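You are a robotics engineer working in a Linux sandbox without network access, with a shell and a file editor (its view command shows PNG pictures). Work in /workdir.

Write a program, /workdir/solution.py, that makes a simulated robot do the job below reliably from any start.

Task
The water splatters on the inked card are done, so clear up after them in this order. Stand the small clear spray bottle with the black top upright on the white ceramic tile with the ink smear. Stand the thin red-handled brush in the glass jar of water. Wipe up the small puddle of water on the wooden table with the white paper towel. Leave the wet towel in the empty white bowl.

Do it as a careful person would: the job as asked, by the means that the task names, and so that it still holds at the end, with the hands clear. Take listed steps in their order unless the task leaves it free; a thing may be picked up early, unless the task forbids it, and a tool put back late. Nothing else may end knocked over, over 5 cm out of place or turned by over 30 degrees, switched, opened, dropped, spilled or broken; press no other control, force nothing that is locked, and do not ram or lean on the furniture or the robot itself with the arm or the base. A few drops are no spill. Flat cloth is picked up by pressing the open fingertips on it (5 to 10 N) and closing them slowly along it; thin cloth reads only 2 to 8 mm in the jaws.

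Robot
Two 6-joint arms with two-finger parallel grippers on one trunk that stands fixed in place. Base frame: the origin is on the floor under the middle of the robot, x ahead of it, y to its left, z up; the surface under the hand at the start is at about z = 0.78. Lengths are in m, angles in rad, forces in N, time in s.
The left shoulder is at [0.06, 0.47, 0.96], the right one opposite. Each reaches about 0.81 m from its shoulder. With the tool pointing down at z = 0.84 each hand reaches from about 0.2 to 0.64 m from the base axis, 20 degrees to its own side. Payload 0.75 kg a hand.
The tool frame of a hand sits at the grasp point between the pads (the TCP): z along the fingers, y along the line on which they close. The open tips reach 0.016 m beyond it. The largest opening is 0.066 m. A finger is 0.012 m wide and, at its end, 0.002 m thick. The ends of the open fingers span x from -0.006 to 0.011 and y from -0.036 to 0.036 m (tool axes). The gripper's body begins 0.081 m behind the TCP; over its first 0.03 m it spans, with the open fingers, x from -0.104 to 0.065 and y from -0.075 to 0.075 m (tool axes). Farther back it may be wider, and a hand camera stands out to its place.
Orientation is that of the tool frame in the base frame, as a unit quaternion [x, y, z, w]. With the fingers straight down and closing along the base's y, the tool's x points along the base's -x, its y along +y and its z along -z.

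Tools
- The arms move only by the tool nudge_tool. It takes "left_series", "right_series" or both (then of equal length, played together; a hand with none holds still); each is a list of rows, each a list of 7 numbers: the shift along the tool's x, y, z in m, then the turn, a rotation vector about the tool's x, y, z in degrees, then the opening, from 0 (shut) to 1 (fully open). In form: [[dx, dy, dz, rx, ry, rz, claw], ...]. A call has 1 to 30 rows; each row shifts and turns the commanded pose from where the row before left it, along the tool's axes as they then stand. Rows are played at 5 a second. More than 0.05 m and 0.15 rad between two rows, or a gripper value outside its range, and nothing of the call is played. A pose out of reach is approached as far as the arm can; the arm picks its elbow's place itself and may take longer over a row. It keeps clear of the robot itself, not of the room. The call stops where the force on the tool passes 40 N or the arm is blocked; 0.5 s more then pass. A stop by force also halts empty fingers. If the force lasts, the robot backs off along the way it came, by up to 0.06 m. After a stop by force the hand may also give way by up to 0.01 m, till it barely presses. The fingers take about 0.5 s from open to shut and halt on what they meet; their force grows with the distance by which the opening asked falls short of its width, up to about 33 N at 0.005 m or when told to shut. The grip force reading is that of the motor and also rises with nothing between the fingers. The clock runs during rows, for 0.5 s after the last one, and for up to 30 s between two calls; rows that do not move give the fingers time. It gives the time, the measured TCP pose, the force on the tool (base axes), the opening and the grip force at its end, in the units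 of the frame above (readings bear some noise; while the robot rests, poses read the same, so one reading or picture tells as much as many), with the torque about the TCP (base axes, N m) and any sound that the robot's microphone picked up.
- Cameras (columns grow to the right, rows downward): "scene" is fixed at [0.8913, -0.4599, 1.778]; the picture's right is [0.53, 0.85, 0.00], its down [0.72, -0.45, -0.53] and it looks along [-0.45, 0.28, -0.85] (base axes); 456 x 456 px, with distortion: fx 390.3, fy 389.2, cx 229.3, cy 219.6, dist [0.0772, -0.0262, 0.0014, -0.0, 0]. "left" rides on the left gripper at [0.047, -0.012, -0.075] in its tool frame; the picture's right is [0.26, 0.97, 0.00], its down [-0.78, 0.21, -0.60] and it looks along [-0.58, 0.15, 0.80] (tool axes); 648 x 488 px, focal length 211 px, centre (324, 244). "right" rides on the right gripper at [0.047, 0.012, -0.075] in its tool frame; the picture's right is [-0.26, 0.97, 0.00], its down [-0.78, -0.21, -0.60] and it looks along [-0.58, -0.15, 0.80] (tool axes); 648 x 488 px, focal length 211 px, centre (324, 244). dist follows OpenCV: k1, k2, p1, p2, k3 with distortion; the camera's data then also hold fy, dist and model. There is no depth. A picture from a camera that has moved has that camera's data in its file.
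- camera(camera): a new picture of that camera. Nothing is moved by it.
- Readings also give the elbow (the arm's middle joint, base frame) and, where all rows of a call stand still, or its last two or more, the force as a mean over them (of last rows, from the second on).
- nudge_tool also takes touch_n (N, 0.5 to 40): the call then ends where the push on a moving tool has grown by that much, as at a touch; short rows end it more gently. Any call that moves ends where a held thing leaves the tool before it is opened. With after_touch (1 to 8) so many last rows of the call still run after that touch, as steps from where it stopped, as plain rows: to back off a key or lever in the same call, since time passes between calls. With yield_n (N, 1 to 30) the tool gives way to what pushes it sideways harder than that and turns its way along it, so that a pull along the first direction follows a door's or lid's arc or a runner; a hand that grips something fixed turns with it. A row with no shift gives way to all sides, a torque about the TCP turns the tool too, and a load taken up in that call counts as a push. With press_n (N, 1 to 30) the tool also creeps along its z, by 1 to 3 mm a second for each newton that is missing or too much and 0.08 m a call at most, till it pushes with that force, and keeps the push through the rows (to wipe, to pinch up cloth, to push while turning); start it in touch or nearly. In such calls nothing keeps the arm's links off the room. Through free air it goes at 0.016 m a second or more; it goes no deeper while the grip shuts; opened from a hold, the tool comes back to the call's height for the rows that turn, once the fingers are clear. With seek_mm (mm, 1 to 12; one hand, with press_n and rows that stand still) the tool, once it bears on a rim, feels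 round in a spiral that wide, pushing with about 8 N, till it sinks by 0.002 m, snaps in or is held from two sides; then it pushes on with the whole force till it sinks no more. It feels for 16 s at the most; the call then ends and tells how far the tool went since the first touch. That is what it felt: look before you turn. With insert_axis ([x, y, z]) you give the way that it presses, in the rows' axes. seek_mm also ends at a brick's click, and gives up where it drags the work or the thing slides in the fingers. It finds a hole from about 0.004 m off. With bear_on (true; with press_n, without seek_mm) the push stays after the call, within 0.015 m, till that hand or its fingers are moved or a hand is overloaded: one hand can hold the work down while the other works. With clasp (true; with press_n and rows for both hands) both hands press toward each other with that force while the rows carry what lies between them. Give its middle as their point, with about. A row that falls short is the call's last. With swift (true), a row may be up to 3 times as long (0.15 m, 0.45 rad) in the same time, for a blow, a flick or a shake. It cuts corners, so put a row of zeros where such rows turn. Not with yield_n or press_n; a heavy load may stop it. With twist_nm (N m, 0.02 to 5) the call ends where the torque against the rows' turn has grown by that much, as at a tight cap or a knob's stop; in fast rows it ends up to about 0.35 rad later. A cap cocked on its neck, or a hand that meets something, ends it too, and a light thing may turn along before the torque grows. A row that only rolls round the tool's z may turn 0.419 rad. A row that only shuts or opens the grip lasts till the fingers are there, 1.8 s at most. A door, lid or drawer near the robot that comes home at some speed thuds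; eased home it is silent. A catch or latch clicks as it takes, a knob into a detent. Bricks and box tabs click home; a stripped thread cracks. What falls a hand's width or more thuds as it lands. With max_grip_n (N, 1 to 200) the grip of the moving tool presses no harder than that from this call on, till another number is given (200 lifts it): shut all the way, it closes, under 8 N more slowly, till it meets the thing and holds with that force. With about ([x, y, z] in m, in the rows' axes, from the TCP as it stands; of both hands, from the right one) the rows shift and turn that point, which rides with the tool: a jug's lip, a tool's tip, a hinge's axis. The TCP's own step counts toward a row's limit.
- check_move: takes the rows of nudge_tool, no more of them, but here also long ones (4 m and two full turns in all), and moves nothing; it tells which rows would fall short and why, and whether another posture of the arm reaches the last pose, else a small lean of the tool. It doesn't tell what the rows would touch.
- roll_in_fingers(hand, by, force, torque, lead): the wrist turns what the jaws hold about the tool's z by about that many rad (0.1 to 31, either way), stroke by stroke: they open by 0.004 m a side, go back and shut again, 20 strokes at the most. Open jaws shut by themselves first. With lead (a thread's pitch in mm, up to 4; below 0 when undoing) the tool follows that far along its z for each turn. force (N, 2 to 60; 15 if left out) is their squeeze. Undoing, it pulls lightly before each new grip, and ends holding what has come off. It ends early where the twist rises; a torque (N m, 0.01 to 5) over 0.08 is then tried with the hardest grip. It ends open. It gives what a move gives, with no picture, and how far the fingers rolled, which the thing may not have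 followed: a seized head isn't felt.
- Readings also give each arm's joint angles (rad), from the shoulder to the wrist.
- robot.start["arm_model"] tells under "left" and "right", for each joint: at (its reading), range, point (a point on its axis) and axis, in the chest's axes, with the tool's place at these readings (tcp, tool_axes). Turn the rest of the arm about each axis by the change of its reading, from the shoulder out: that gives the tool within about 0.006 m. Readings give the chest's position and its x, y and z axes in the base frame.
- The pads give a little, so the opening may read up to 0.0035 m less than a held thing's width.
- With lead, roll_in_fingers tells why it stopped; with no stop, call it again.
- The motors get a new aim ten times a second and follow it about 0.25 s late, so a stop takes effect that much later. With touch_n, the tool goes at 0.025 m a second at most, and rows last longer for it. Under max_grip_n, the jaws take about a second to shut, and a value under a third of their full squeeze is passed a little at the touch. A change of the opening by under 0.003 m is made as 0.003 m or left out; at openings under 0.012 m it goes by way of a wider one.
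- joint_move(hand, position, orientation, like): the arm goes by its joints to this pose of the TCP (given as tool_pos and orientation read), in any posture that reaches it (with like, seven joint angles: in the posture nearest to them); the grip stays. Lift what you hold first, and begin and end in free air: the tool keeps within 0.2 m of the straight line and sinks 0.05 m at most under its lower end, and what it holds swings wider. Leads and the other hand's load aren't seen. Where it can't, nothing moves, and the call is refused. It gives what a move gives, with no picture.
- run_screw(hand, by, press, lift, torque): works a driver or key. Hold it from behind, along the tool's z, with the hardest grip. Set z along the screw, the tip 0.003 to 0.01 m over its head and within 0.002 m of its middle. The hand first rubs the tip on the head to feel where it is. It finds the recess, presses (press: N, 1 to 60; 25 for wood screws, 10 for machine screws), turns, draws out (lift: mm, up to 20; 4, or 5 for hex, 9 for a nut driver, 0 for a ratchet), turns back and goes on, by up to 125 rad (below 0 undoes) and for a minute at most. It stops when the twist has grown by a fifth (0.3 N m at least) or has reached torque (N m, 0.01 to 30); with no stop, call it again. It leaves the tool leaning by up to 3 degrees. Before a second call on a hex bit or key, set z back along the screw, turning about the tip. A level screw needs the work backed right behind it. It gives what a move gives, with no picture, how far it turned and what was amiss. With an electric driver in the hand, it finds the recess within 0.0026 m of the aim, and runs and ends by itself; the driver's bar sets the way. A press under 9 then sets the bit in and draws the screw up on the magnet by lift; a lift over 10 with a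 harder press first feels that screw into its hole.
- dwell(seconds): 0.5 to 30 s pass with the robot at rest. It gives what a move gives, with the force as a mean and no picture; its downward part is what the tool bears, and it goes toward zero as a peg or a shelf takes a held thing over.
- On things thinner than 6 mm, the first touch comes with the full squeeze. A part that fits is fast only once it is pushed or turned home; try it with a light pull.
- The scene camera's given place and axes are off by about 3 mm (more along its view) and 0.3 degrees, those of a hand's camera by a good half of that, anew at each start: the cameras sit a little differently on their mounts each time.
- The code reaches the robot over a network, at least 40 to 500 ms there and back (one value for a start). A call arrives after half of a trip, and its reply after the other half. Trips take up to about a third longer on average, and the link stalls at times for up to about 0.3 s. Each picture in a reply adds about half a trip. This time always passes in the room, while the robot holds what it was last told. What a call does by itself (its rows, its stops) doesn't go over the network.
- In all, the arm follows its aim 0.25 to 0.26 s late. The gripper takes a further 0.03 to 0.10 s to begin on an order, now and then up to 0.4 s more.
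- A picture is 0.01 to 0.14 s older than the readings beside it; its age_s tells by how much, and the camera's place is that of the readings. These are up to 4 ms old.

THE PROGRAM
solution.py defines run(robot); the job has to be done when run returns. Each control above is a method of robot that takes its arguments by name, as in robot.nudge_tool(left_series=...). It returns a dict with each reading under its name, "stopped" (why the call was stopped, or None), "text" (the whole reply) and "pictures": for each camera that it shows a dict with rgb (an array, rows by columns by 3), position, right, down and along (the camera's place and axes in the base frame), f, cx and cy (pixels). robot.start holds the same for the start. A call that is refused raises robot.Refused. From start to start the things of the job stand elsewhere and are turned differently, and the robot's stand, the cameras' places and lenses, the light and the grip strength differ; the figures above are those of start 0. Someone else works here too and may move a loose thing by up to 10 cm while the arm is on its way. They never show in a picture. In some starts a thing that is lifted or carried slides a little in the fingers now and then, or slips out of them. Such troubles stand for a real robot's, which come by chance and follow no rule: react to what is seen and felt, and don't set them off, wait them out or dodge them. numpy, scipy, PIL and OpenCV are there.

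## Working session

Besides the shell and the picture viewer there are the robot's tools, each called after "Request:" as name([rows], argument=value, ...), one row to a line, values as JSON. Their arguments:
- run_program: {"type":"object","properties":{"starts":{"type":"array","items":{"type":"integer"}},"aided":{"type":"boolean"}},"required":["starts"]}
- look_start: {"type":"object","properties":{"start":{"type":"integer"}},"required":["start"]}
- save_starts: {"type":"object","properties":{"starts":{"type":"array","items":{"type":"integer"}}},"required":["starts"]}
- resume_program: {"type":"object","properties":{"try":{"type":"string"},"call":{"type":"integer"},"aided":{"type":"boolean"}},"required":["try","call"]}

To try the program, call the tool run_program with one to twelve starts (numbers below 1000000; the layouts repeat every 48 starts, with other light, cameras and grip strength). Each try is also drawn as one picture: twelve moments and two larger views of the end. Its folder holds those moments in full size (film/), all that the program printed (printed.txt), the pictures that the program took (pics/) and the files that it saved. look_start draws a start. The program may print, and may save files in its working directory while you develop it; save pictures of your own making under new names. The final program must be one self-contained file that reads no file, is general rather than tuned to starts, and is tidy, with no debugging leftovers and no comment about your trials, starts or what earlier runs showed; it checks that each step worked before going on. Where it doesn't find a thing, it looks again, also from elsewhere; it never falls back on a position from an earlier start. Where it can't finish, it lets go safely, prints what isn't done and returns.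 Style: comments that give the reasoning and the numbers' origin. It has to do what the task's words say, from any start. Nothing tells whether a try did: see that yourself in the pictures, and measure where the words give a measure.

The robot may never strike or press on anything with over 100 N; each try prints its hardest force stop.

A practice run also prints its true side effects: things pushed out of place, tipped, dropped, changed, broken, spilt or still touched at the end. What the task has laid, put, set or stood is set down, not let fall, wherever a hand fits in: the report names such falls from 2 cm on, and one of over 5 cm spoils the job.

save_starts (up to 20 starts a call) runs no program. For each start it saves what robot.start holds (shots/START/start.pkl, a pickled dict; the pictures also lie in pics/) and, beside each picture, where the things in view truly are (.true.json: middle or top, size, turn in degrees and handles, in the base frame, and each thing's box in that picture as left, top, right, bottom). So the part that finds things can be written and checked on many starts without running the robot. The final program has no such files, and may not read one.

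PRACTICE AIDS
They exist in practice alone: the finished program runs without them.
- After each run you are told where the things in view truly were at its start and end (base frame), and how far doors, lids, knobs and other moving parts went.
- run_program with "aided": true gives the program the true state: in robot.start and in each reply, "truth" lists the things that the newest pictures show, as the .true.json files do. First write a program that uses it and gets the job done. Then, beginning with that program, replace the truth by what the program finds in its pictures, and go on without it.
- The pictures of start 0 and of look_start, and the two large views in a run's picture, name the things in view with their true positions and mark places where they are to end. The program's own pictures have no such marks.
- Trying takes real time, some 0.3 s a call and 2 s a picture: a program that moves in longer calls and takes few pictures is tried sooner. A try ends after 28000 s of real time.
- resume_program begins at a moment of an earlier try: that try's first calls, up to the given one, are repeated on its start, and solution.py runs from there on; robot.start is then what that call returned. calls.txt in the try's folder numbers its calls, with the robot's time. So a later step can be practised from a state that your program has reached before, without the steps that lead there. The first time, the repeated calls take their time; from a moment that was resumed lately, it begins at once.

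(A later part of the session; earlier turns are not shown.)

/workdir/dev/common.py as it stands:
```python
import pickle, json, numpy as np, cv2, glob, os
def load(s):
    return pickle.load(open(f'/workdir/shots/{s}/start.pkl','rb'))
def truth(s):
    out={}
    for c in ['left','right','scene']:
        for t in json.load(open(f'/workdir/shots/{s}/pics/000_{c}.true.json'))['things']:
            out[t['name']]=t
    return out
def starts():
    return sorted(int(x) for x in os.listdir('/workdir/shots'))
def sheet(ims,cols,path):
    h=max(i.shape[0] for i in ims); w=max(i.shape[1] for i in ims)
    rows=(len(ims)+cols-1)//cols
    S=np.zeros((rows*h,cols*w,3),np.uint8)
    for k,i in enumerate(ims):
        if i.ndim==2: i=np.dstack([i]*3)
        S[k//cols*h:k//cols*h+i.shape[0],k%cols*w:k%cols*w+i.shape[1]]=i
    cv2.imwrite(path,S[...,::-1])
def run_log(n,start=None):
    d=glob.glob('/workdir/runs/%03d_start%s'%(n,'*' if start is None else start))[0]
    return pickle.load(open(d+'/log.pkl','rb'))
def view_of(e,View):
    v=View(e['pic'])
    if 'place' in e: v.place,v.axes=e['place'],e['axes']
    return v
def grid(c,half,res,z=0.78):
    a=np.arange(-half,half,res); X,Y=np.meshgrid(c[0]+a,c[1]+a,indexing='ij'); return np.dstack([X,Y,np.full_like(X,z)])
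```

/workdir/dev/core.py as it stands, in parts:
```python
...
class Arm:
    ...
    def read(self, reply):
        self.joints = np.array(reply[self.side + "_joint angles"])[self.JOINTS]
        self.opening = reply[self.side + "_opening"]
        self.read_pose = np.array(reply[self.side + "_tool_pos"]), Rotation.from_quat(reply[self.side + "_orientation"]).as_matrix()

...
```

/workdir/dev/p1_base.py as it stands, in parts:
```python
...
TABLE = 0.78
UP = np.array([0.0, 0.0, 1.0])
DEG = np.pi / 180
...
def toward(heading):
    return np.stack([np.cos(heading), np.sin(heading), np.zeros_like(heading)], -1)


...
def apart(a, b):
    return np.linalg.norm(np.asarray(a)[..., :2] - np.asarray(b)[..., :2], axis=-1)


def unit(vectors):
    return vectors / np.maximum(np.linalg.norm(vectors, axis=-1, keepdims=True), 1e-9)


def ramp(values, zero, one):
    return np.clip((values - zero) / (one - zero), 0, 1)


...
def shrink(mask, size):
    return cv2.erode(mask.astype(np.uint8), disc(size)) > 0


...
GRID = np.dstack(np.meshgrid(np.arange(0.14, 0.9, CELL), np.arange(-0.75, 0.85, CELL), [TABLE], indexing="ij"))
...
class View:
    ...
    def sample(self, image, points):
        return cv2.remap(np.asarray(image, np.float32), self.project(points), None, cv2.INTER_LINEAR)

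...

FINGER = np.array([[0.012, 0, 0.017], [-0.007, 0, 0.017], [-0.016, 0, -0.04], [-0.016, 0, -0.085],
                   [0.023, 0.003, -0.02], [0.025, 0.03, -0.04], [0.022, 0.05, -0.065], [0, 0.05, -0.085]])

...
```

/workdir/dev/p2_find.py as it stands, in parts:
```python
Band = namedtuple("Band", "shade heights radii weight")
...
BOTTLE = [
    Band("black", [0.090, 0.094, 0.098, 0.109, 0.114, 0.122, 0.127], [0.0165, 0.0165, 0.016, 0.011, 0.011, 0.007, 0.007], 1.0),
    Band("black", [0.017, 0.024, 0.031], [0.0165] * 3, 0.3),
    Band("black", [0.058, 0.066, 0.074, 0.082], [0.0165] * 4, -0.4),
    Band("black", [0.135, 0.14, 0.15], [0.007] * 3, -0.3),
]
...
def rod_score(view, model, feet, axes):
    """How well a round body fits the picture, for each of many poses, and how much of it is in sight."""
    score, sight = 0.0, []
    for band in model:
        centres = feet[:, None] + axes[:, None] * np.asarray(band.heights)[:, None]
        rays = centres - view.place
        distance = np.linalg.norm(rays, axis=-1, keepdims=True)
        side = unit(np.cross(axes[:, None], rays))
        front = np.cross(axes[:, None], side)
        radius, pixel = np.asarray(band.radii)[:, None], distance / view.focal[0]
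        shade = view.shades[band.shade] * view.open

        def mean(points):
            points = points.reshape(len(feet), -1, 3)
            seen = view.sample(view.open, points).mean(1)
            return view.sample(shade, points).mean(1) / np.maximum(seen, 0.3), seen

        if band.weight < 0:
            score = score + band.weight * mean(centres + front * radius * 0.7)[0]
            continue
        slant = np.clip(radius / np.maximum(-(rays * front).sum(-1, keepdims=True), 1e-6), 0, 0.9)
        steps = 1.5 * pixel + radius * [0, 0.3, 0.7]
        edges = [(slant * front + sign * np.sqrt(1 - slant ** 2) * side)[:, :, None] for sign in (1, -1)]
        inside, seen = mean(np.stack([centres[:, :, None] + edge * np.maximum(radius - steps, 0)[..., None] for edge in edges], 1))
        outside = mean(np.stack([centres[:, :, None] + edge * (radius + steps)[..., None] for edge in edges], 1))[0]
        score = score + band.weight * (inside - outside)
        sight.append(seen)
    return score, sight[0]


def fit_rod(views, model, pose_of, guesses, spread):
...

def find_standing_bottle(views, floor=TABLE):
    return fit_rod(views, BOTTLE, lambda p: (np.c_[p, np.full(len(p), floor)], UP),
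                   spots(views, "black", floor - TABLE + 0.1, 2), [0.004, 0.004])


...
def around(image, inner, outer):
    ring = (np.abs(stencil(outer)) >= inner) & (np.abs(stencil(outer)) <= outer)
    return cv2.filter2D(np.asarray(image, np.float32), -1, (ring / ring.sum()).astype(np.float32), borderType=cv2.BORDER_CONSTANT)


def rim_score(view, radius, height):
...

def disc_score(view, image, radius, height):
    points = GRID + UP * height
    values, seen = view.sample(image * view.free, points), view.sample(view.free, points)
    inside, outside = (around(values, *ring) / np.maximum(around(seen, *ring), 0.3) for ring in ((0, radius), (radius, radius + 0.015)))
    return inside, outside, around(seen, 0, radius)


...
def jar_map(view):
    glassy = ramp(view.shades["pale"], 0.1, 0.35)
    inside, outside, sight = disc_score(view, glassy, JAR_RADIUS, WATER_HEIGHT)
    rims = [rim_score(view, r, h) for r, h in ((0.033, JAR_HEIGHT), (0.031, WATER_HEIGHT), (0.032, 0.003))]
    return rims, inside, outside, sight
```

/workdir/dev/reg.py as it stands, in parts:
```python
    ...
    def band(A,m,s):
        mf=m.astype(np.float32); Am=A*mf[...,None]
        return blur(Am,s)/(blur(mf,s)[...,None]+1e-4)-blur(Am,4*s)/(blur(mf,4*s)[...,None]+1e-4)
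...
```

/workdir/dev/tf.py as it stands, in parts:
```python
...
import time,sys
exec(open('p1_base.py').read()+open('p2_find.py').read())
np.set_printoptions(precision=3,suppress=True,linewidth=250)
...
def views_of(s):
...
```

View /workdir/dev/a.png

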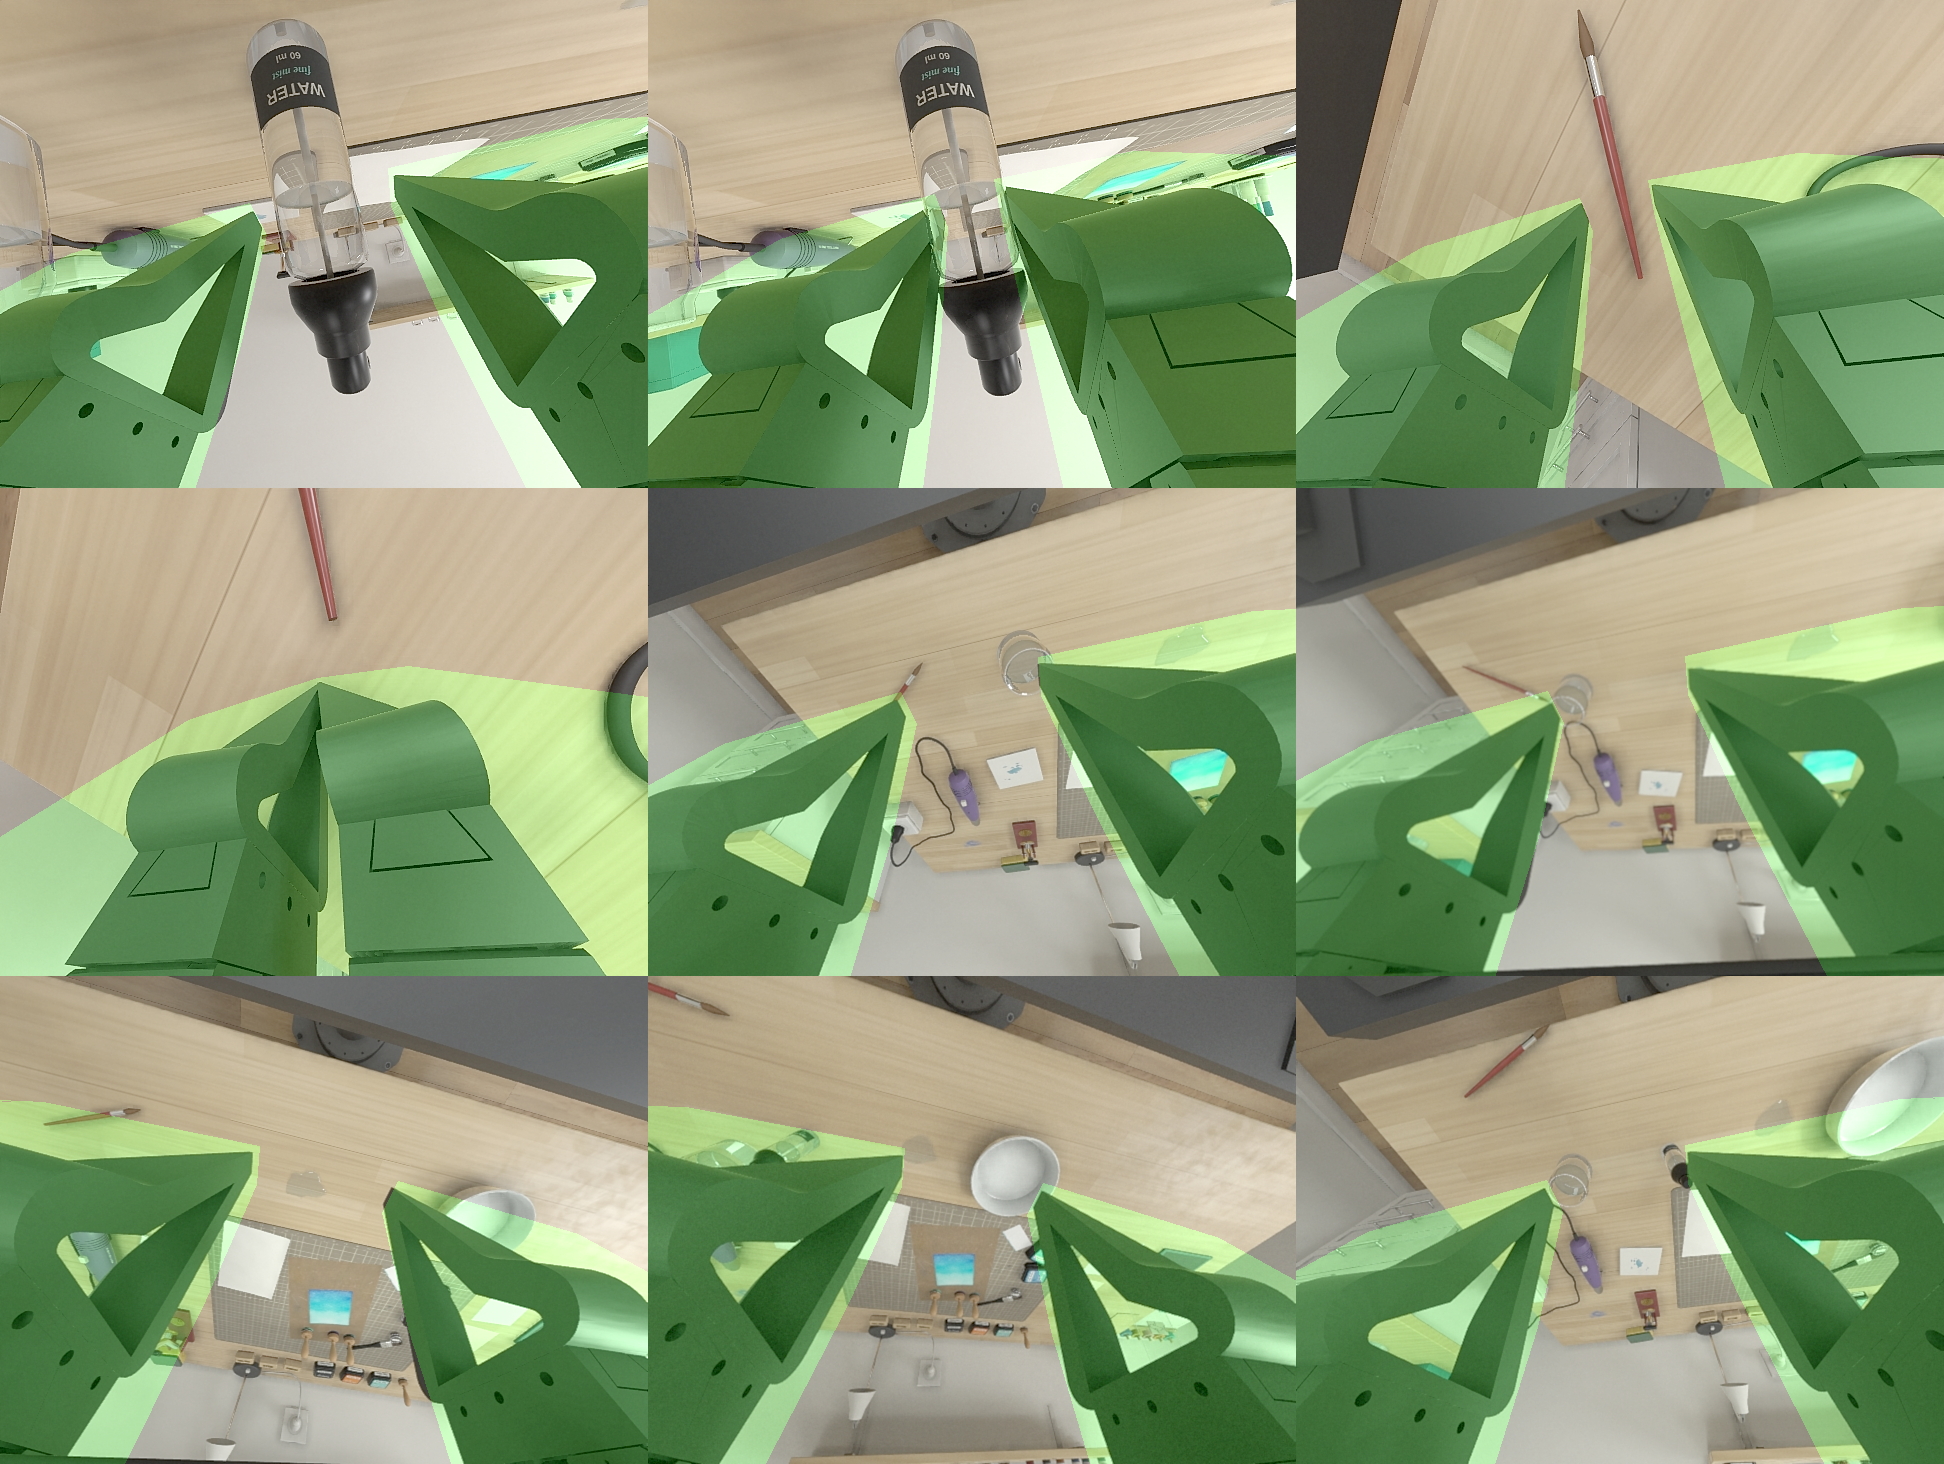

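```bash
cd /workdir/dev; python - <<'E'
s=open('p1_base.py').read()
s=s.replace("""FINGER = np.array([[0.012, 0, 0.017], [-0.007, 0, 0.017], [-0.016, 0, -0.04], [-0.016, 0, -0.085],
                   [0.023, 0.003, -0.02], [0.025, 0.03, -0.04], [0.022, 0.05, -0.065], [0, 0.05, -0.085]])""",
"""FINGER = np.array([[0.012, 0, 0.017], [-0.007, 0, 0.017], [-0.016, 0, -0.04], [-0.016, 0, -0.085],
                   [0.022, 0.003, -0.02], [0.028, 0.025, -0.037], [0.028, 0.05, -0.06], [0, 0.05, -0.085]])""")
open('p1_base.py','w').write(s)
s=open('p2_find.py').read()
s=s.replace("""            score = score + band.weight * mean(centres + front * radius * 0.7)[0]
""","""            sideways = ramp(-(unit(rays) * front).sum(-1).mean(1), 0.2, 0.6)
            score = score + band.weight * sideways * mean(np.stack([centres + 0.7 * radius * (front + s * side) for s in (1, -1)], 1))[0]
""")
s=s.replace("""def find_standing_bottle(views, floor=TABLE):
    return fit_rod(views, BOTTLE, lambda""","""def find_standing_bottle(views, floor=TABLE):
    return fit_rod(views, BOTTLE+[Band("grey", [0.03,0.045,0.06,0.075], [0.042] * 4, -0.4)], lambda""")
open('p2_find.py','w').write(s)
s=open('p1_base.py').read()
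s=s.replace("""            "blue":""","""            "grey": ramp(pale, 0.6, 0.85),
            "blue":""")
open('p1_base.py','w').write(s)
E
cat > t7.py <<'E'
from tf import *
D={}
for s in starts():
    V=views_of(s); T=truth(s); out=[]; t0=time.time()
    b=find_standing_bottle([V['scene']]); out.append('bot %4.0f %.2f'%(apart(b.foot,T['mister bottle']['centre'])*1e3,b.score))
    near=apart(GRID,T['water jar']['centre'])<0.025; far=(apart(GRID,T['water jar']['centre'])>0.04)&(GRID[...,0]>0.23)
    for c in ('scene','right'):
        rims,i,o,sg=jar_map(V[c]); sc=(rims[0]+.5*rims[1]+.5*rims[2]+(i-o))*np.minimum(1,sg/.7)
        k=np.unravel_index(np.argmax(np.where(near,sc,-9)),sc.shape); f=np.unravel_index(np.argmax(np.where(far,sc,-9)),sc.shape)
        F=np.dstack(rims+[i,o,sg])
        out.append('%.2f %s / %.2f %s @%s'%(sc[k],F[k].round(1),sc[f],F[f].round(1),(GRID[f][:2]-[0,T['mister bottle']['centre'][1]]).round(2)))
    if s<30 or b.score<0.6 or apart(b.foot,T['mister bottle']['centre'])>.03: print(s,' | '.join(out))
E
python t7.py
```

```text
0 bot  533 1.13 | 1.55 [0.2 0.5 0.7 0.9 0.2 1. ] / 0.97 [0.3 0.3 0.3 1.  0.5 1. ] @[ 0.74 -0.14] | 1.71 [0.5 0.7 0.4 0.9 0.2 1. ] / 0.87 [ 0.2  0.3 -0.1  0.9  0.3  0.9] @[ 0.59 -0.21]
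1 bot   10 0.88 | 1.55 [0.5 0.5 0.5 0.9 0.4 1. ] / 0.95 [ 0.2  0.3 -0.   0.8  0.2  1. ] @[0.42 0.19] | 1.25 [0.2 0.5 0.3 0.9 0.3 1. ] / 0.82 [ 0.2  0.2 -0.   0.8  0.3  0.8] @[ 0.58 -0.22]
2 bot    7 0.90 | 1.45 [0.2 0.7 0.6 0.9 0.3 1. ] / 1.04 [ 0.4  0.3 -0.   0.7  0.2  1. ] @[ 0.36 -0.1 ] | 1.63 [0.2 0.6 0.6 1.  0.2 1. ] / 0.84 [0.2 0.2 0.  0.8 0.3 0.8] @[ 0.59 -0.23]
3 bot    5 0.93 | 1.60 [0.4 0.3 0.5 0.9 0.2 1. ] / 0.93 [ 0.9  0.  -0.2  0.4  0.3  1. ] @[ 0.47 -0.19] | 1.36 [0.3 0.5 0.5 0.9 0.3 1. ] / 0.93 [ 0.2  0.3 -0.   0.9  0.3  1. ] @[ 0.59 -0.22]
4 bot    8 0.94 | 1.10 [0.3 0.3 0.1 0.9 0.3 1. ] / 1.07 [ 0.4  0.2 -0.1  0.9  0.3  0.7] @[ 0.47 -0.1 ] | 1.59 [0.6 0.5 0.3 0.9 0.3 1. ] / 0.76 [0.1 0.2 0.2 1.  0.6 1. ] @[ 0.63 -0.13]
5 bot    7 0.93 | 1.44 [ 0.5  0.7 -0.   0.9  0.3  1. ] / 0.98 [ 0.9 -0.  -0.2  0.5  0.3  1. ] @[ 0.46 -0.14] | 1.47 [0.4 0.6 0.3 0.8 0.2 1. ] / 0.83 [0.2 0.1 0.  0.8 0.3 0.7] @[ 0.58 -0.22]
6 bot    5 0.96 | 1.45 [0.4 0.5 0.5 0.9 0.3 1. ] / 0.93 [ 0.3  0.2 -0.   0.7  0.2  1. ] @[ 0.45 -0.16] | 1.49 [0.4 0.6 0.4 0.9 0.3 1. ] / 0.78 [ 0.3  0.1 -0.1  1.   0.5  1. ] @[ 0.65 -0.39]
7 bot    4 0.94 | 1.23 [0.3 0.5 0.2 0.9 0.3 1. ] / 1.05 [ 0.4  0.2 -0.1  0.9  0.3  1. ] @[ 0.37 -0.09] | 1.64 [0.3 0.6 0.5 0.9 0.2 1. ] / 0.79 [0.2 0.1 0.1 0.8 0.3 0.8] @[ 0.59 -0.23]
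8 bot   12 0.97 | 1.14 [0.3 0.2 0.3 0.9 0.4 1. ] / 1.14 [ 0.2  0.4 -0.   0.9  0.2  1. ] @[ 0.39 -0.22] | 1.49 [0.4 0.6 0.4 0.9 0.2 1. ] / 0.83 [0.3 0.2 0.  0.9 0.5 1. ] @[ 0.51 -0.11]
9 bot   10 0.92 | 1.35 [ 0.6  0.5 -0.1  0.9  0.3  1. ] / 0.90 [0.6 0.1 0.1 0.9 0.7 1. ] @[0.38 0.5 ] | 1.41 [0.4 0.5 0.4 0.8 0.2 0.9] / 0.78 [ 0.2 -0.   0.2  0.9  0.5  1. ] @[ 0.64 -0.22]
10 bot   14 0.96 | 1.13 [0.3 0.4 0.1 0.9 0.2 1. ] / 0.92 [ 0.3  0.2 -0.   0.9  0.4  0.8] @[ 0.42 -0.08] | 1.65 [0.5 0.7 0.3 0.9 0.2 1. ] / 0.85 [0.2 0.4 0.2 1.  0.6 1. ] @[ 0.63 -0.07]
11 bot    9 0.96 | 1.02 [0.2 0.3 0.2 0.9 0.3 1. ] / 0.91 [0.2 0.2 0.  0.9 0.3 0.8] @[ 0.42 -0.08] | 1.56 [0.5 0.6 0.3 0.8 0.2 1. ] / 0.89 [0.2 0.3 0.  0.8 0.3 0.8] @[ 0.59 -0.22]
12 bot    4 0.88 | 1.17 [0.5 0.2 0.1 0.9 0.3 1. ] / 0.90 [ 0.4  0.2 -0.1  0.9  0.3  0.6] @[ 0.4  -0.07] | 1.56 [0.6 0.5 0.4 0.8 0.2 1. ] / 0.79 [0.2 0.1 0.  0.8 0.3 0.8] @[ 0.59 -0.23]
13 bot    5 0.90 | 1.26 [0.3 0.4 0.1 0.9 0.2 0.8] / 0.85 [0.1 0.3 0.2 0.7 0.1 1. ] @[0.44 0.2 ] | 1.44 [0.4 0.5 0.4 0.8 0.3 1. ] / 0.82 [0.2 0.1 0.  0.8 0.3 0.9] @[ 0.59 -0.23]
14 bot   18 0.99 | 1.22 [ 0.5  0.3 -0.2  0.9  0.3  1. ] / 0.77 [0.2 0.4 0.3 1.  0.8 1. ] @[0.27 0.46] | 1.70 [0.5 0.6 0.5 0.9 0.3 1. ] / 0.87 [ 0.2  0.2 -0.1  0.8  0.3  1. ] @[ 0.45 -0.12]
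15 bot   13 0.93 | 1.31 [0.3 0.4 0.4 0.9 0.3 1. ] / 0.97 [0.4 0.5 0.1 0.9 0.7 1. ] @[0.44 0.49] | 1.47 [0.4 0.5 0.4 0.9 0.3 1. ] / 0.85 [ 0.   0.2 -0.   0.8  0.   0.7] @[ 0.89 -0.27]
16 bot   10 0.91 | 1.01 [0.2 0.3 0.2 1.  0.4 1. ] / 1.04 [ 0.3  0.3 -0.   1.   0.4  1. ] @[ 0.45 -0.13] | 1.44 [0.3 0.6 0.4 0.9 0.3 1. ] / 0.87 [0.3 0.1 0.1 0.9 0.4 1. ] @[ 0.66 -0.23]
17 bot    8 0.94 | 1.35 [0.4 0.4 0.3 0.8 0.3 1. ] / 0.79 [0.4 0.1 0.1 1.  0.7 1. ] @[ 0.68 -0.16] | 1.56 [0.6 0.5 0.4 0.8 0.2 1. ] / 0.78 [0.2 0.1 0.  0.9 0.3 0.8] @[ 0.6  -0.22]
18 bot   10 0.94 | 1.19 [0.4 0.3 0.1 0.9 0.3 1. ] / 0.75 [ 0.5  0.  -0.1  0.5  0.3  1. ] @[ 0.47 -0.15] | 1.22 [0.3 0.4 0.4 0.9 0.4 1. ] / 0.82 [ 0.2 -0.   0.3  0.9  0.5  1. ] @[ 0.64 -0.22]
19 bot    5 0.92 | 1.45 [0.5 0.4 0.3 0.8 0.2 1. ] / 0.91 [0.3 0.3 0.3 1.  0.7 1. ] @[ 0.71 -0.17] | 1.50 [0.4 0.7 0.3 0.9 0.3 1. ] / 0.97 [0.1 0.2 0.  0.8 0.  0.8] @[ 0.89 -0.27]
20 bot    6 0.90 | 1.11 [0.3 0.3 0.3 0.9 0.4 1. ] / 1.03 [0.3 0.3 0.3 0.9 0.5 1. ] @[0.53 0.29] | 1.66 [0.5 0.6 0.4 0.8 0.2 1. ] / 0.81 [0.2 0.1 0.  0.8 0.3 0.9] @[ 0.59 -0.22]
21 bot    8 0.96 | 0.88 [0.1 0.2 0.2 0.9 0.3 0.7] / 0.89 [0.2 0.1 0.  0.9 0.3 0.8] @[ 0.41 -0.05] | 1.51 [0.4 0.6 0.4 0.8 0.2 1. ] / 0.80 [ 0.2  0.2 -0.   0.9  0.3  0.7] @[ 0.58 -0.23]
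22 bot    2 0.94 | 1.17 [0.3 0.3 0.2 0.9 0.3 1. ] / 1.10 [ 0.4  0.2 -0.2  0.9  0.3  1. ] @[ 0.44 -0.12] | 1.55 [0.4 0.6 0.3 0.9 0.2 1. ] / 0.86 [0.2 0.4 0.2 1.  0.6 1. ] @[ 0.68 -0.09]
23 bot    3 0.88 | 1.26 [0.3 0.5 0.3 0.9 0.3 1. ] / 0.99 [ 0.3  0.3 -0.1  0.8  0.2  1. ] @[ 0.45 -0.17] | 1.60 [0.2 0.6 0.6 0.9 0.2 1. ] / 0.82 [0.3 0.2 0.  1.  0.6 1. ] @[ 0.65 -0.1 ]
24 bot    9 0.94 | 0.98 [0.1 0.3 0.2 0.9 0.3 1. ] / 1.04 [ 0.4  0.2 -0.1  0.9  0.3  1. ] @[ 0.44 -0.22] | 1.13 [0.3 0.4 0.  0.8 0.1 0.8] / 0.82 [ 0.1  0.2 -0.   0.7  0.   0.8] @[ 0.88 -0.25]
25 bot   13 0.91 | 1.16 [ 0.5  0.2 -0.   0.9  0.3  1. ] / 0.90 [0.3 0.3 0.1 1.  0.5 1. ] @[0.54 0.6 ] | 1.58 [0.5 0.5 0.4 0.9 0.2 1. ] / 0.93 [ 0.2  0.4 -0.   0.9  0.3  1. ] @[ 0.6  -0.23]
26 bot    9 0.96 | 1.25 [0.3 0.4 0.3 0.9 0.3 1. ] / 1.19 [ 0.4  0.4 -0.1  0.9  0.2  1. ] @[ 0.46 -0.25] | 0.01 [0.  0.  0.1 0.  0.  0.1] / 0.87 [ 0.1  0.2 -0.   0.7  0.   0.8] @[ 0.89 -0.26]
27 bot   16 0.89 | 1.27 [0.3 0.5 0.2 0.9 0.4 1. ] / 0.81 [ 0.2  0.2 -0.1  0.7  0.1  1. ] @[0.48 0.19] | 1.65 [0.6 0.5 0.4 0.8 0.2 1. ] / 0.85 [0.2 0.1 0.2 0.9 0.5 1. ] @[ 0.71 -0.24]
28 bot    5 0.90 | 1.01 [0.1 0.3 0.2 0.9 0.3 1. ] / 0.96 [ 0.3  0.3 -0.1  0.8  0.2  1. ] @[ 0.42 -0.2 ] | 1.27 [0.3 0.5 0.4 0.9 0.3 1. ] / 0.87 [0.2 0.1 0.  0.9 0.3 0.8] @[ 0.59 -0.23]
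29 bot    3 0.92 | 1.29 [0.3 0.4 0.3 0.9 0.3 1. ] / 0.99 [0.3 0.3 0.1 1.  0.4 1. ] @[ 0.61 -0.22] | 1.52 [0.4 0.6 0.3 0.9 0.3 1. ] / 0.88 [0.3 0.1 0.  0.8 0.3 0.9] @[ 0.59 -0.23]
47 bot  532 0.99 | 1.68 [0.5 0.6 0.4 0.8 0.1 1. ] / 0.97 [0.3 0.2 0.  0.9 0.4 0.8] @[ 0.75 -0.42] | 1.43 [0.3 0.6 0.4 0.8 0.2 1. ] / 0.86 [0.3 0.2 0.2 0.9 0.5 1. ] @[ 0.68 -0.07]
```

```bash
cd /workdir/dev; python - <<'E'
s=open('p2_find.py').read()
s=s[:s.index("def disc_score")]
s+='''def ring_mean(view, image, inner, outer, height):
    points = GRID + UP * height
    seen = around(view.sample(view.free, points), inner, outer)
    return around(view.sample(image * view.free, points), inner, outer) / np.maximum(seen, 0.3), seen


Place = namedtuple("Place", "centre score")
JAR_RADIUS, JAR_HEIGHT, WATER_HEIGHT = 0.034, 0.086, 0.043
BOWL_RADIUS, BOWL_HEIGHT = 0.077, 0.046
TILE_HALF, TILE_HEIGHT = 0.055, 0.007


def jar_score(view):
    pale, light = view.shades["pale"], view.shades["light"]
    glassy = ramp(pale, 0.1, 0.35) * ramp(light, -0.8, -0.55) * (1 - view.shades["purple"]) * (1 - view.shades["blue"])
    inside, sight = ring_mean(view, glassy, 0, JAR_RADIUS, WATER_HEIGHT)
    outside = ring_mean(view, glassy, JAR_RADIUS, JAR_RADIUS + 0.015, WATER_HEIGHT)[0]
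    rims = rim_score(view, 0.033, JAR_HEIGHT) + (rim_score(view, 0.031, WATER_HEIGHT) + rim_score(view, 0.032, 0.003)) / 2
    return (inside - outside + rims) / 2, sight


def bowl_score(view):
    inside, sight = ring_mean(view, view.shades["grey"], 0, BOWL_RADIUS, BOWL_HEIGHT)
    outside = ring_mean(view, view.shades["grey"], BOWL_RADIUS, BOWL_RADIUS + 0.015, BOWL_HEIGHT)[0]
    return (inside - outside + rim_score(view, BOWL_RADIUS, BOWL_HEIGHT)) / 2, sight


def tile_score(view):
    glaze = np.minimum(view.shades["grey"] * ramp(view.shades["light"], -0.5, -0.3), 1)
    inside, sight = ring_mean(view, glaze, 0, TILE_HALF, TILE_HEIGHT)
    outside = ring_mean(view, glaze, 1.15 * TILE_HALF, 1.5 * TILE_HALF, TILE_HEIGHT)[0]
    smear = ring_mean(view, view.shades["blue"], 0, 0.03, TILE_HEIGHT)[0]
    border = ring_mean(view, view.shades["white"], 0.035, 0.05, TILE_HEIGHT)[0]
    return (inside - outside) * ramp(smear, 0, 0.04) * ramp(border, 0.2, 0.6), sight


def find_place(views, score_of, allowed=True):
    scores, sights = np.moveaxis([score_of(view) for view in views], 1, 0)
    sights = sights * [ramp(unit(view.place - GRID)[..., 2], 0.25, 0.5) for view in views]
    total = allowed * (scores * sights).sum(0) / np.maximum(sights.sum(0), 0.7)
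    return Place(GRID[np.unravel_index(np.argmax(total), total.shape)], total.max())


def chart(views, shade, height=0.0):
    """A shade seen from above, each view weighted by its pixels per area; and where any view sees."""
    total = weights = 1e-6
    points = GRID + UP * height
    for view in views:
        rays = view.place - points
        weight = shrink(view.sample(view.free, points) > 0.99, 3) * view.focal[0] ** 2 * unit(rays)[..., 2] ** 3 / (rays ** 2).sum(2)
        total, weights = total + weight * view.sample(view.shades[shade], points), weights + weight
    return (total - 1e-6) / weights, weights > 1
'''
open('p2_find.py','w').write(s)
E
cat > t7.py <<'E'
from tf import *
R={}; ims=[]
for s in starts():
    V=views_of(s); T=truth(s)
    for name,f in (('water jar',jar_score),('water dish',bowl_score),('palette tile',tile_score)):
        for k,vs in (('scene',[V['scene']]),('hands',[V['left'],V['right']]),('all',list(V.values()))):
            d=apart(GRID,T[name]['centre']); a=find_place(vs,f,d<0.03); b=find_place(vs,f,d>0.06)
            R.setdefault((name,k),[]).append((s,a.score,b.score,apart(a.centre,T[name]['centre'])*1e3))
    w,seen=chart(list(V.values()),'white',0.004)
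    ims.append(cv2.resize((w*200+55*seen).astype(np.uint8),None,fx=.5,fy=.5))
for k,a in R.items():
    a=np.array(a); print(k,'true',np.percentile(a[:,1],[0,5,50,100]),'false',np.percentile(a[:,2],[50,95,100]),'err',np.percentile(a[:,3],[50,95,100]),'bad',a[a[:,2]>a[:,1]-.05,0])
sheet(ims,6,'a.png')
E
time python t7.py
```

```text
('water jar', 'scene') true [0.449 0.507 0.615 0.839] false [0.444 0.553 0.614] err [ 7.713 24.05  28.258] bad [20. 36. 37. 48. 51.]
('water jar', 'hands') true [0.259 0.553 0.731 0.849] false [0.496 0.563 0.595] err [ 7.441 17.806 29.971] bad [ 5. 26. 28. 37. 40.]
('water jar', 'all') true [0.439 0.532 0.67  0.797] false [0.433 0.528 0.563] err [ 7.271 15.067 28.071] bad [26. 32.]
('water dish', 'scene') true [0.745 0.786 0.91  1.001] false [0.426 0.452 0.457] err [ 4.884 14.574 17.357] bad []
('water dish', 'hands') true [0.041 0.207 0.795 0.956] false [0.406 0.436 0.447] err [ 7.071 22.889 29.347] bad [ 7. 15. 27. 32. 33. 36. 41. 54.]
('water dish', 'all') true [0.657 0.722 0.832 0.907] false [0.334 0.443 0.455] err [ 5.36  14.969 21.006] bad []
('palette tile', 'scene') true [0.844 0.884 0.903 0.918] false [0.195 0.285 0.328] err [ 6.144 13.141 14.765] bad []
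('palette tile', 'hands') true [0.72  0.834 0.912 0.921] false [0.    0.267 0.682] err [10.44  17.456 29.971] bad [32.]
('palette tile', 'all') true [0.61  0.842 0.886 0.904] false [0.192 0.28  0.341] err [ 7.408 12.776 14.916] bad []
real	5m57.211s
user	5m56.549s
sys	0m7.072s
```

View /workdir/dev/a.png

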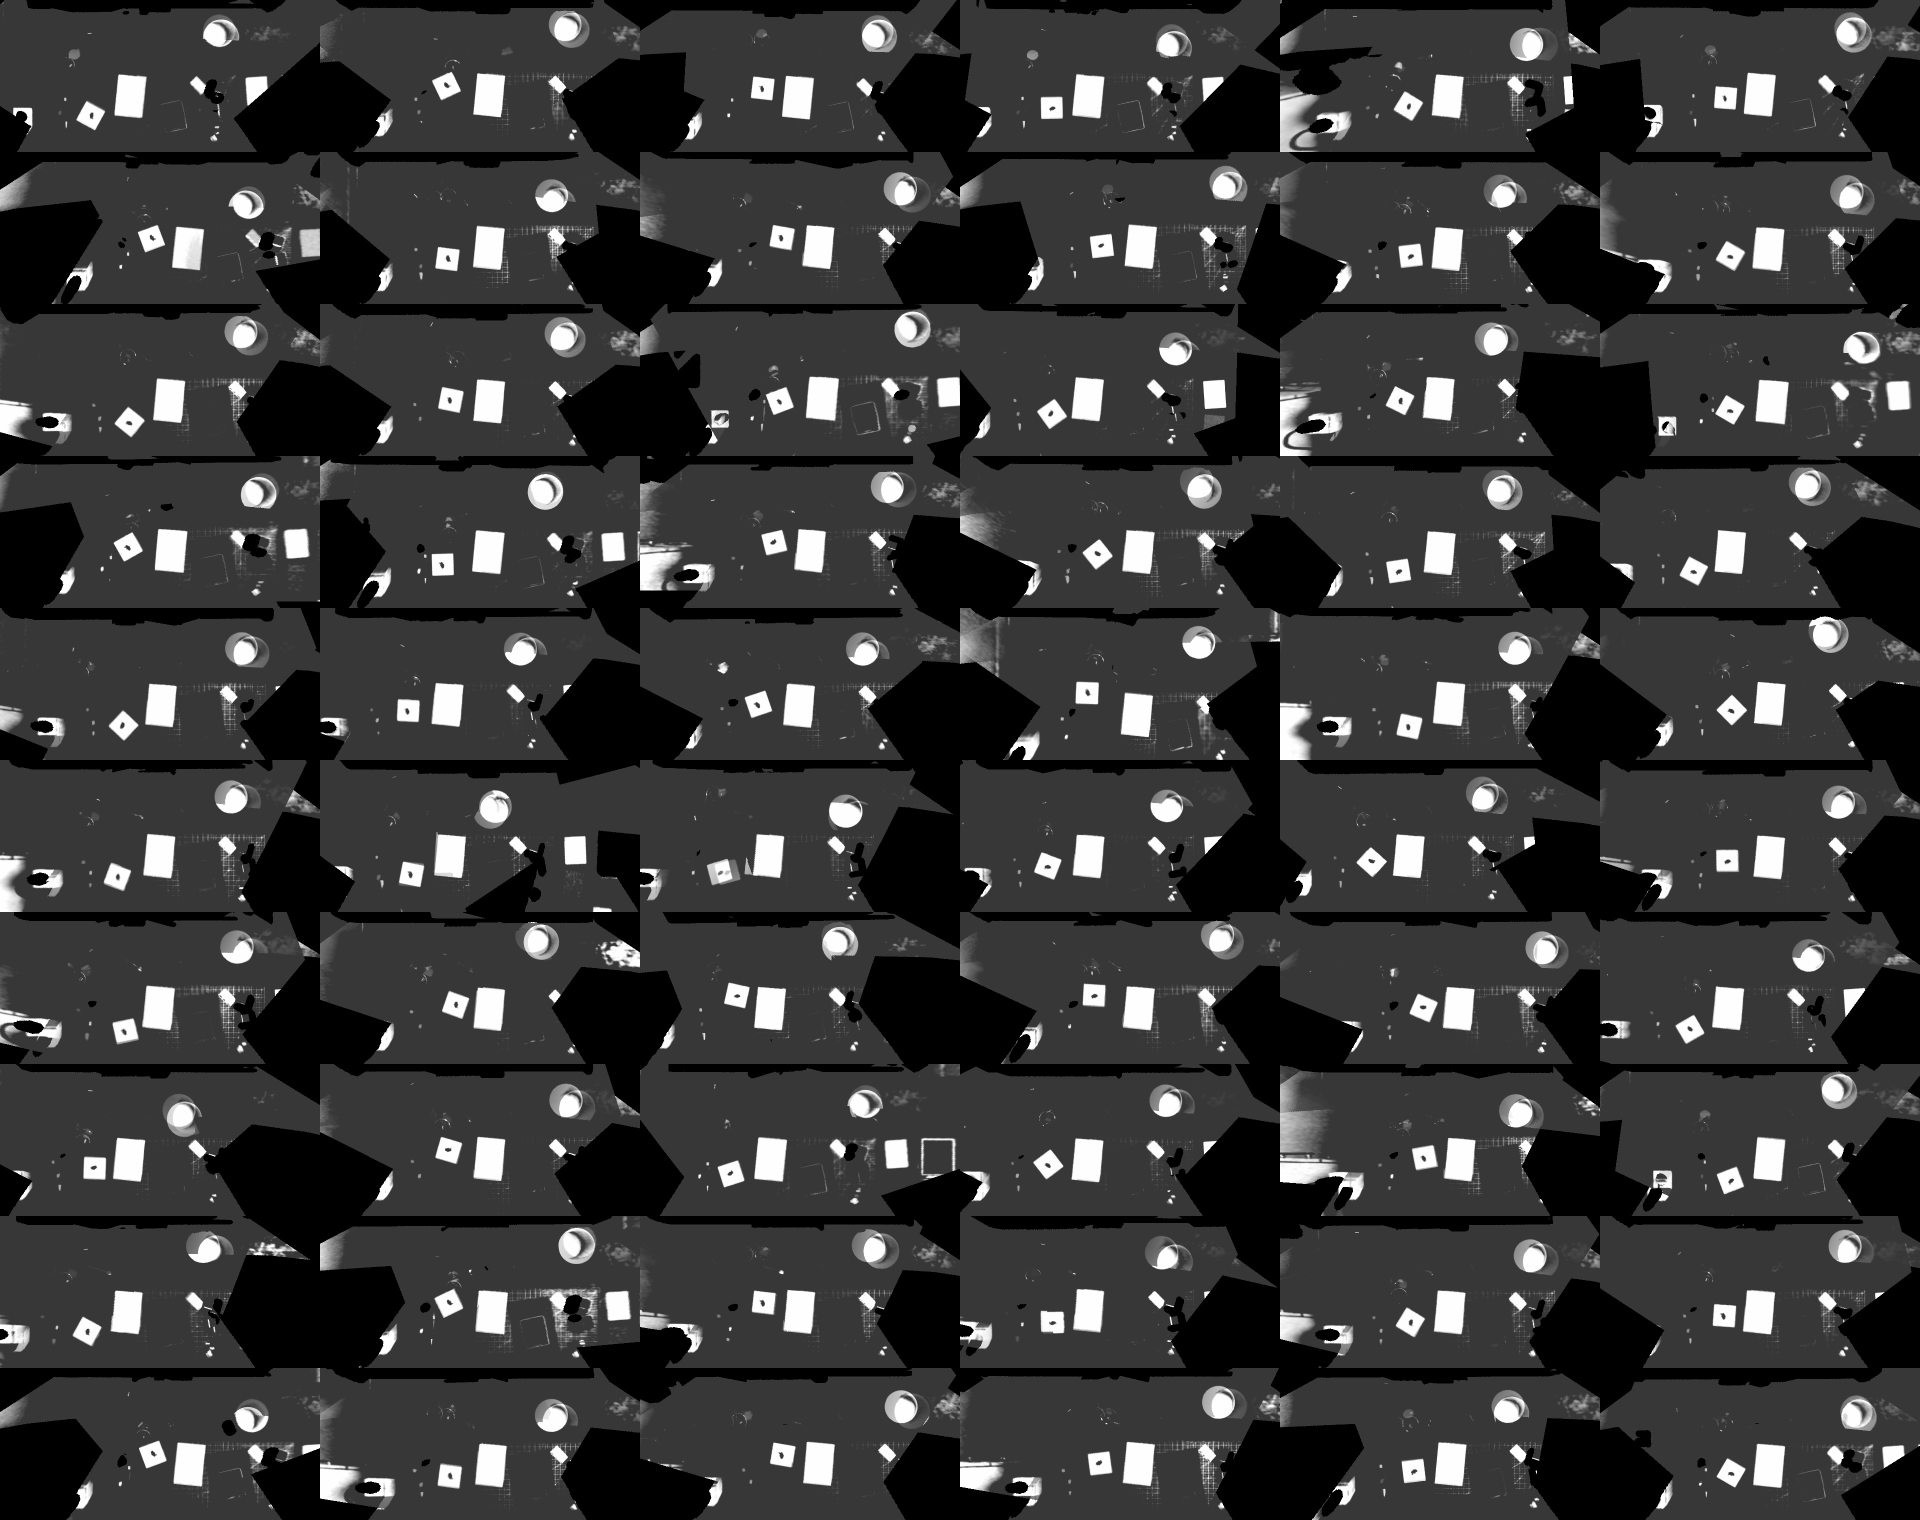

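```bash
cd /workdir/dev; cat > t8.py <<'E'
from tf import *
for s in range(48):
    T=truth(s); b=T['round brush']; d=toward(b['yaw']*DEG); g=b['centre']-0.028*d; j=T['water jar']['centre']
    if g[0]<0.27 or apart(g,j)<0.13: print(s,'grip',g[:2],'yaw',b['yaw'],'jar',np.array(j[:2])-g[:2],'%.3f'%apart(g,j))
print(load(0)['arm_model']['right']['range'])
# platform edge by carving: a point is outside if any scene view shows it bright
X,Z=np.meshgrid(np.arange(0.10,0.26,0.001),np.arange(0.90,0.74,-0.001))
acc=0;n=0
for s in starts():
    V=views_of(s)
    for c,v in V.items():
        for y in (-0.3,-0.2,-0.1,0.15,0.25):
            P=np.dstack([X,X*0+y,Z]); o=v.sample(v.open,P); acc=acc+v.sample(~v.dark*v.open,P); n=n+o
im=cv2.resize((np.clip(acc/n*4,0,1)*255).astype(np.uint8),None,fx=4,fy=4); im=np.dstack([im]*3)
for k in range(0,640,40): im[k,::2]=(255,0,0); im[::2,k]=(255,0,0)
L=run_log(10)
sheet([im]+[L[i]['pic']['rgb'] for i in (27,30,33,36,32)],3,'a.png')
E
python t8.py
```

```text
0 grip [ 0.316 -0.385] yaw 97.0 jar [ 0.11 -0.  ] 0.110
3 grip [ 0.27  -0.406] yaw 77.0 jar [0.16  0.024] 0.162
4 grip [ 0.222 -0.284] yaw -92.0 jar [0.254 0.135] 0.288
6 grip [ 0.345 -0.127] yaw 166.0 jar [0.085 0.098] 0.129
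8 grip [ 0.308 -0.286] yaw 5.0 jar [0.069 0.068] 0.097
10 grip [ 0.215 -0.144] yaw -91.0 jar [0.172 0.038] 0.176
11 grip [ 0.264 -0.381] yaw 13.0 jar [0.118 0.259] 0.285
16 grip [ 0.249 -0.25 ] yaw -42.0 jar [0.208 0.024] 0.209
21 grip [ 0.231 -0.173] yaw 55.0 jar [0.139 0.131] 0.191
23 grip [ 0.324 -0.391] yaw -116.0 jar [ 0.105 -0.012] 0.105
24 grip [ 0.412 -0.418] yaw 165.0 jar [0.005 0.101] 0.101
29 grip [ 0.241 -0.159] yaw 60.0 jar [0.199 0.024] 0.200
30 grip [ 0.309 -0.334] yaw 68.0 jar [0.111 0.048] 0.121
31 grip [ 0.247 -0.461] yaw 108.0 jar [0.173 0.076] 0.189
32 grip [ 0.351 -0.459] yaw 14.0 jar [-0.049  0.112] 0.122
33 grip [ 0.379 -0.397] yaw 111.0 jar [0.084 0.084] 0.119
34 grip [ 0.327 -0.384] yaw -128.0 jar [0.099 0.041] 0.107
37 grip [ 0.338 -0.207] yaw 85.0 jar [ 0.092 -0.012] 0.093
39 grip [ 0.237 -0.329] yaw 42.0 jar [0.164 0.247] 0.296
40 grip [ 0.225 -0.106] yaw -73.0 jar [ 0.212 -0.08 ] 0.227
41 grip [ 0.232 -0.357] yaw -70.0 jar [0.256 0.083] 0.269
44 grip [ 0.335 -0.386] yaw 177.0 jar [0.081 0.07 ] 0.107
45 grip [ 0.263 -0.457] yaw 87.0 jar [0.133 0.157] 0.206
46 grip [ 0.337 -0.184] yaw 123.0 jar [0.11  0.054] 0.123
[[-3.05433, 3.05433], [-1.81514, 1.22173], [0.0, 0.0], [0.03491, 3.10669], [-3.05433, 3.05433], [-1.8326, 2.19911], [-3.05433, 3.05433]]
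```

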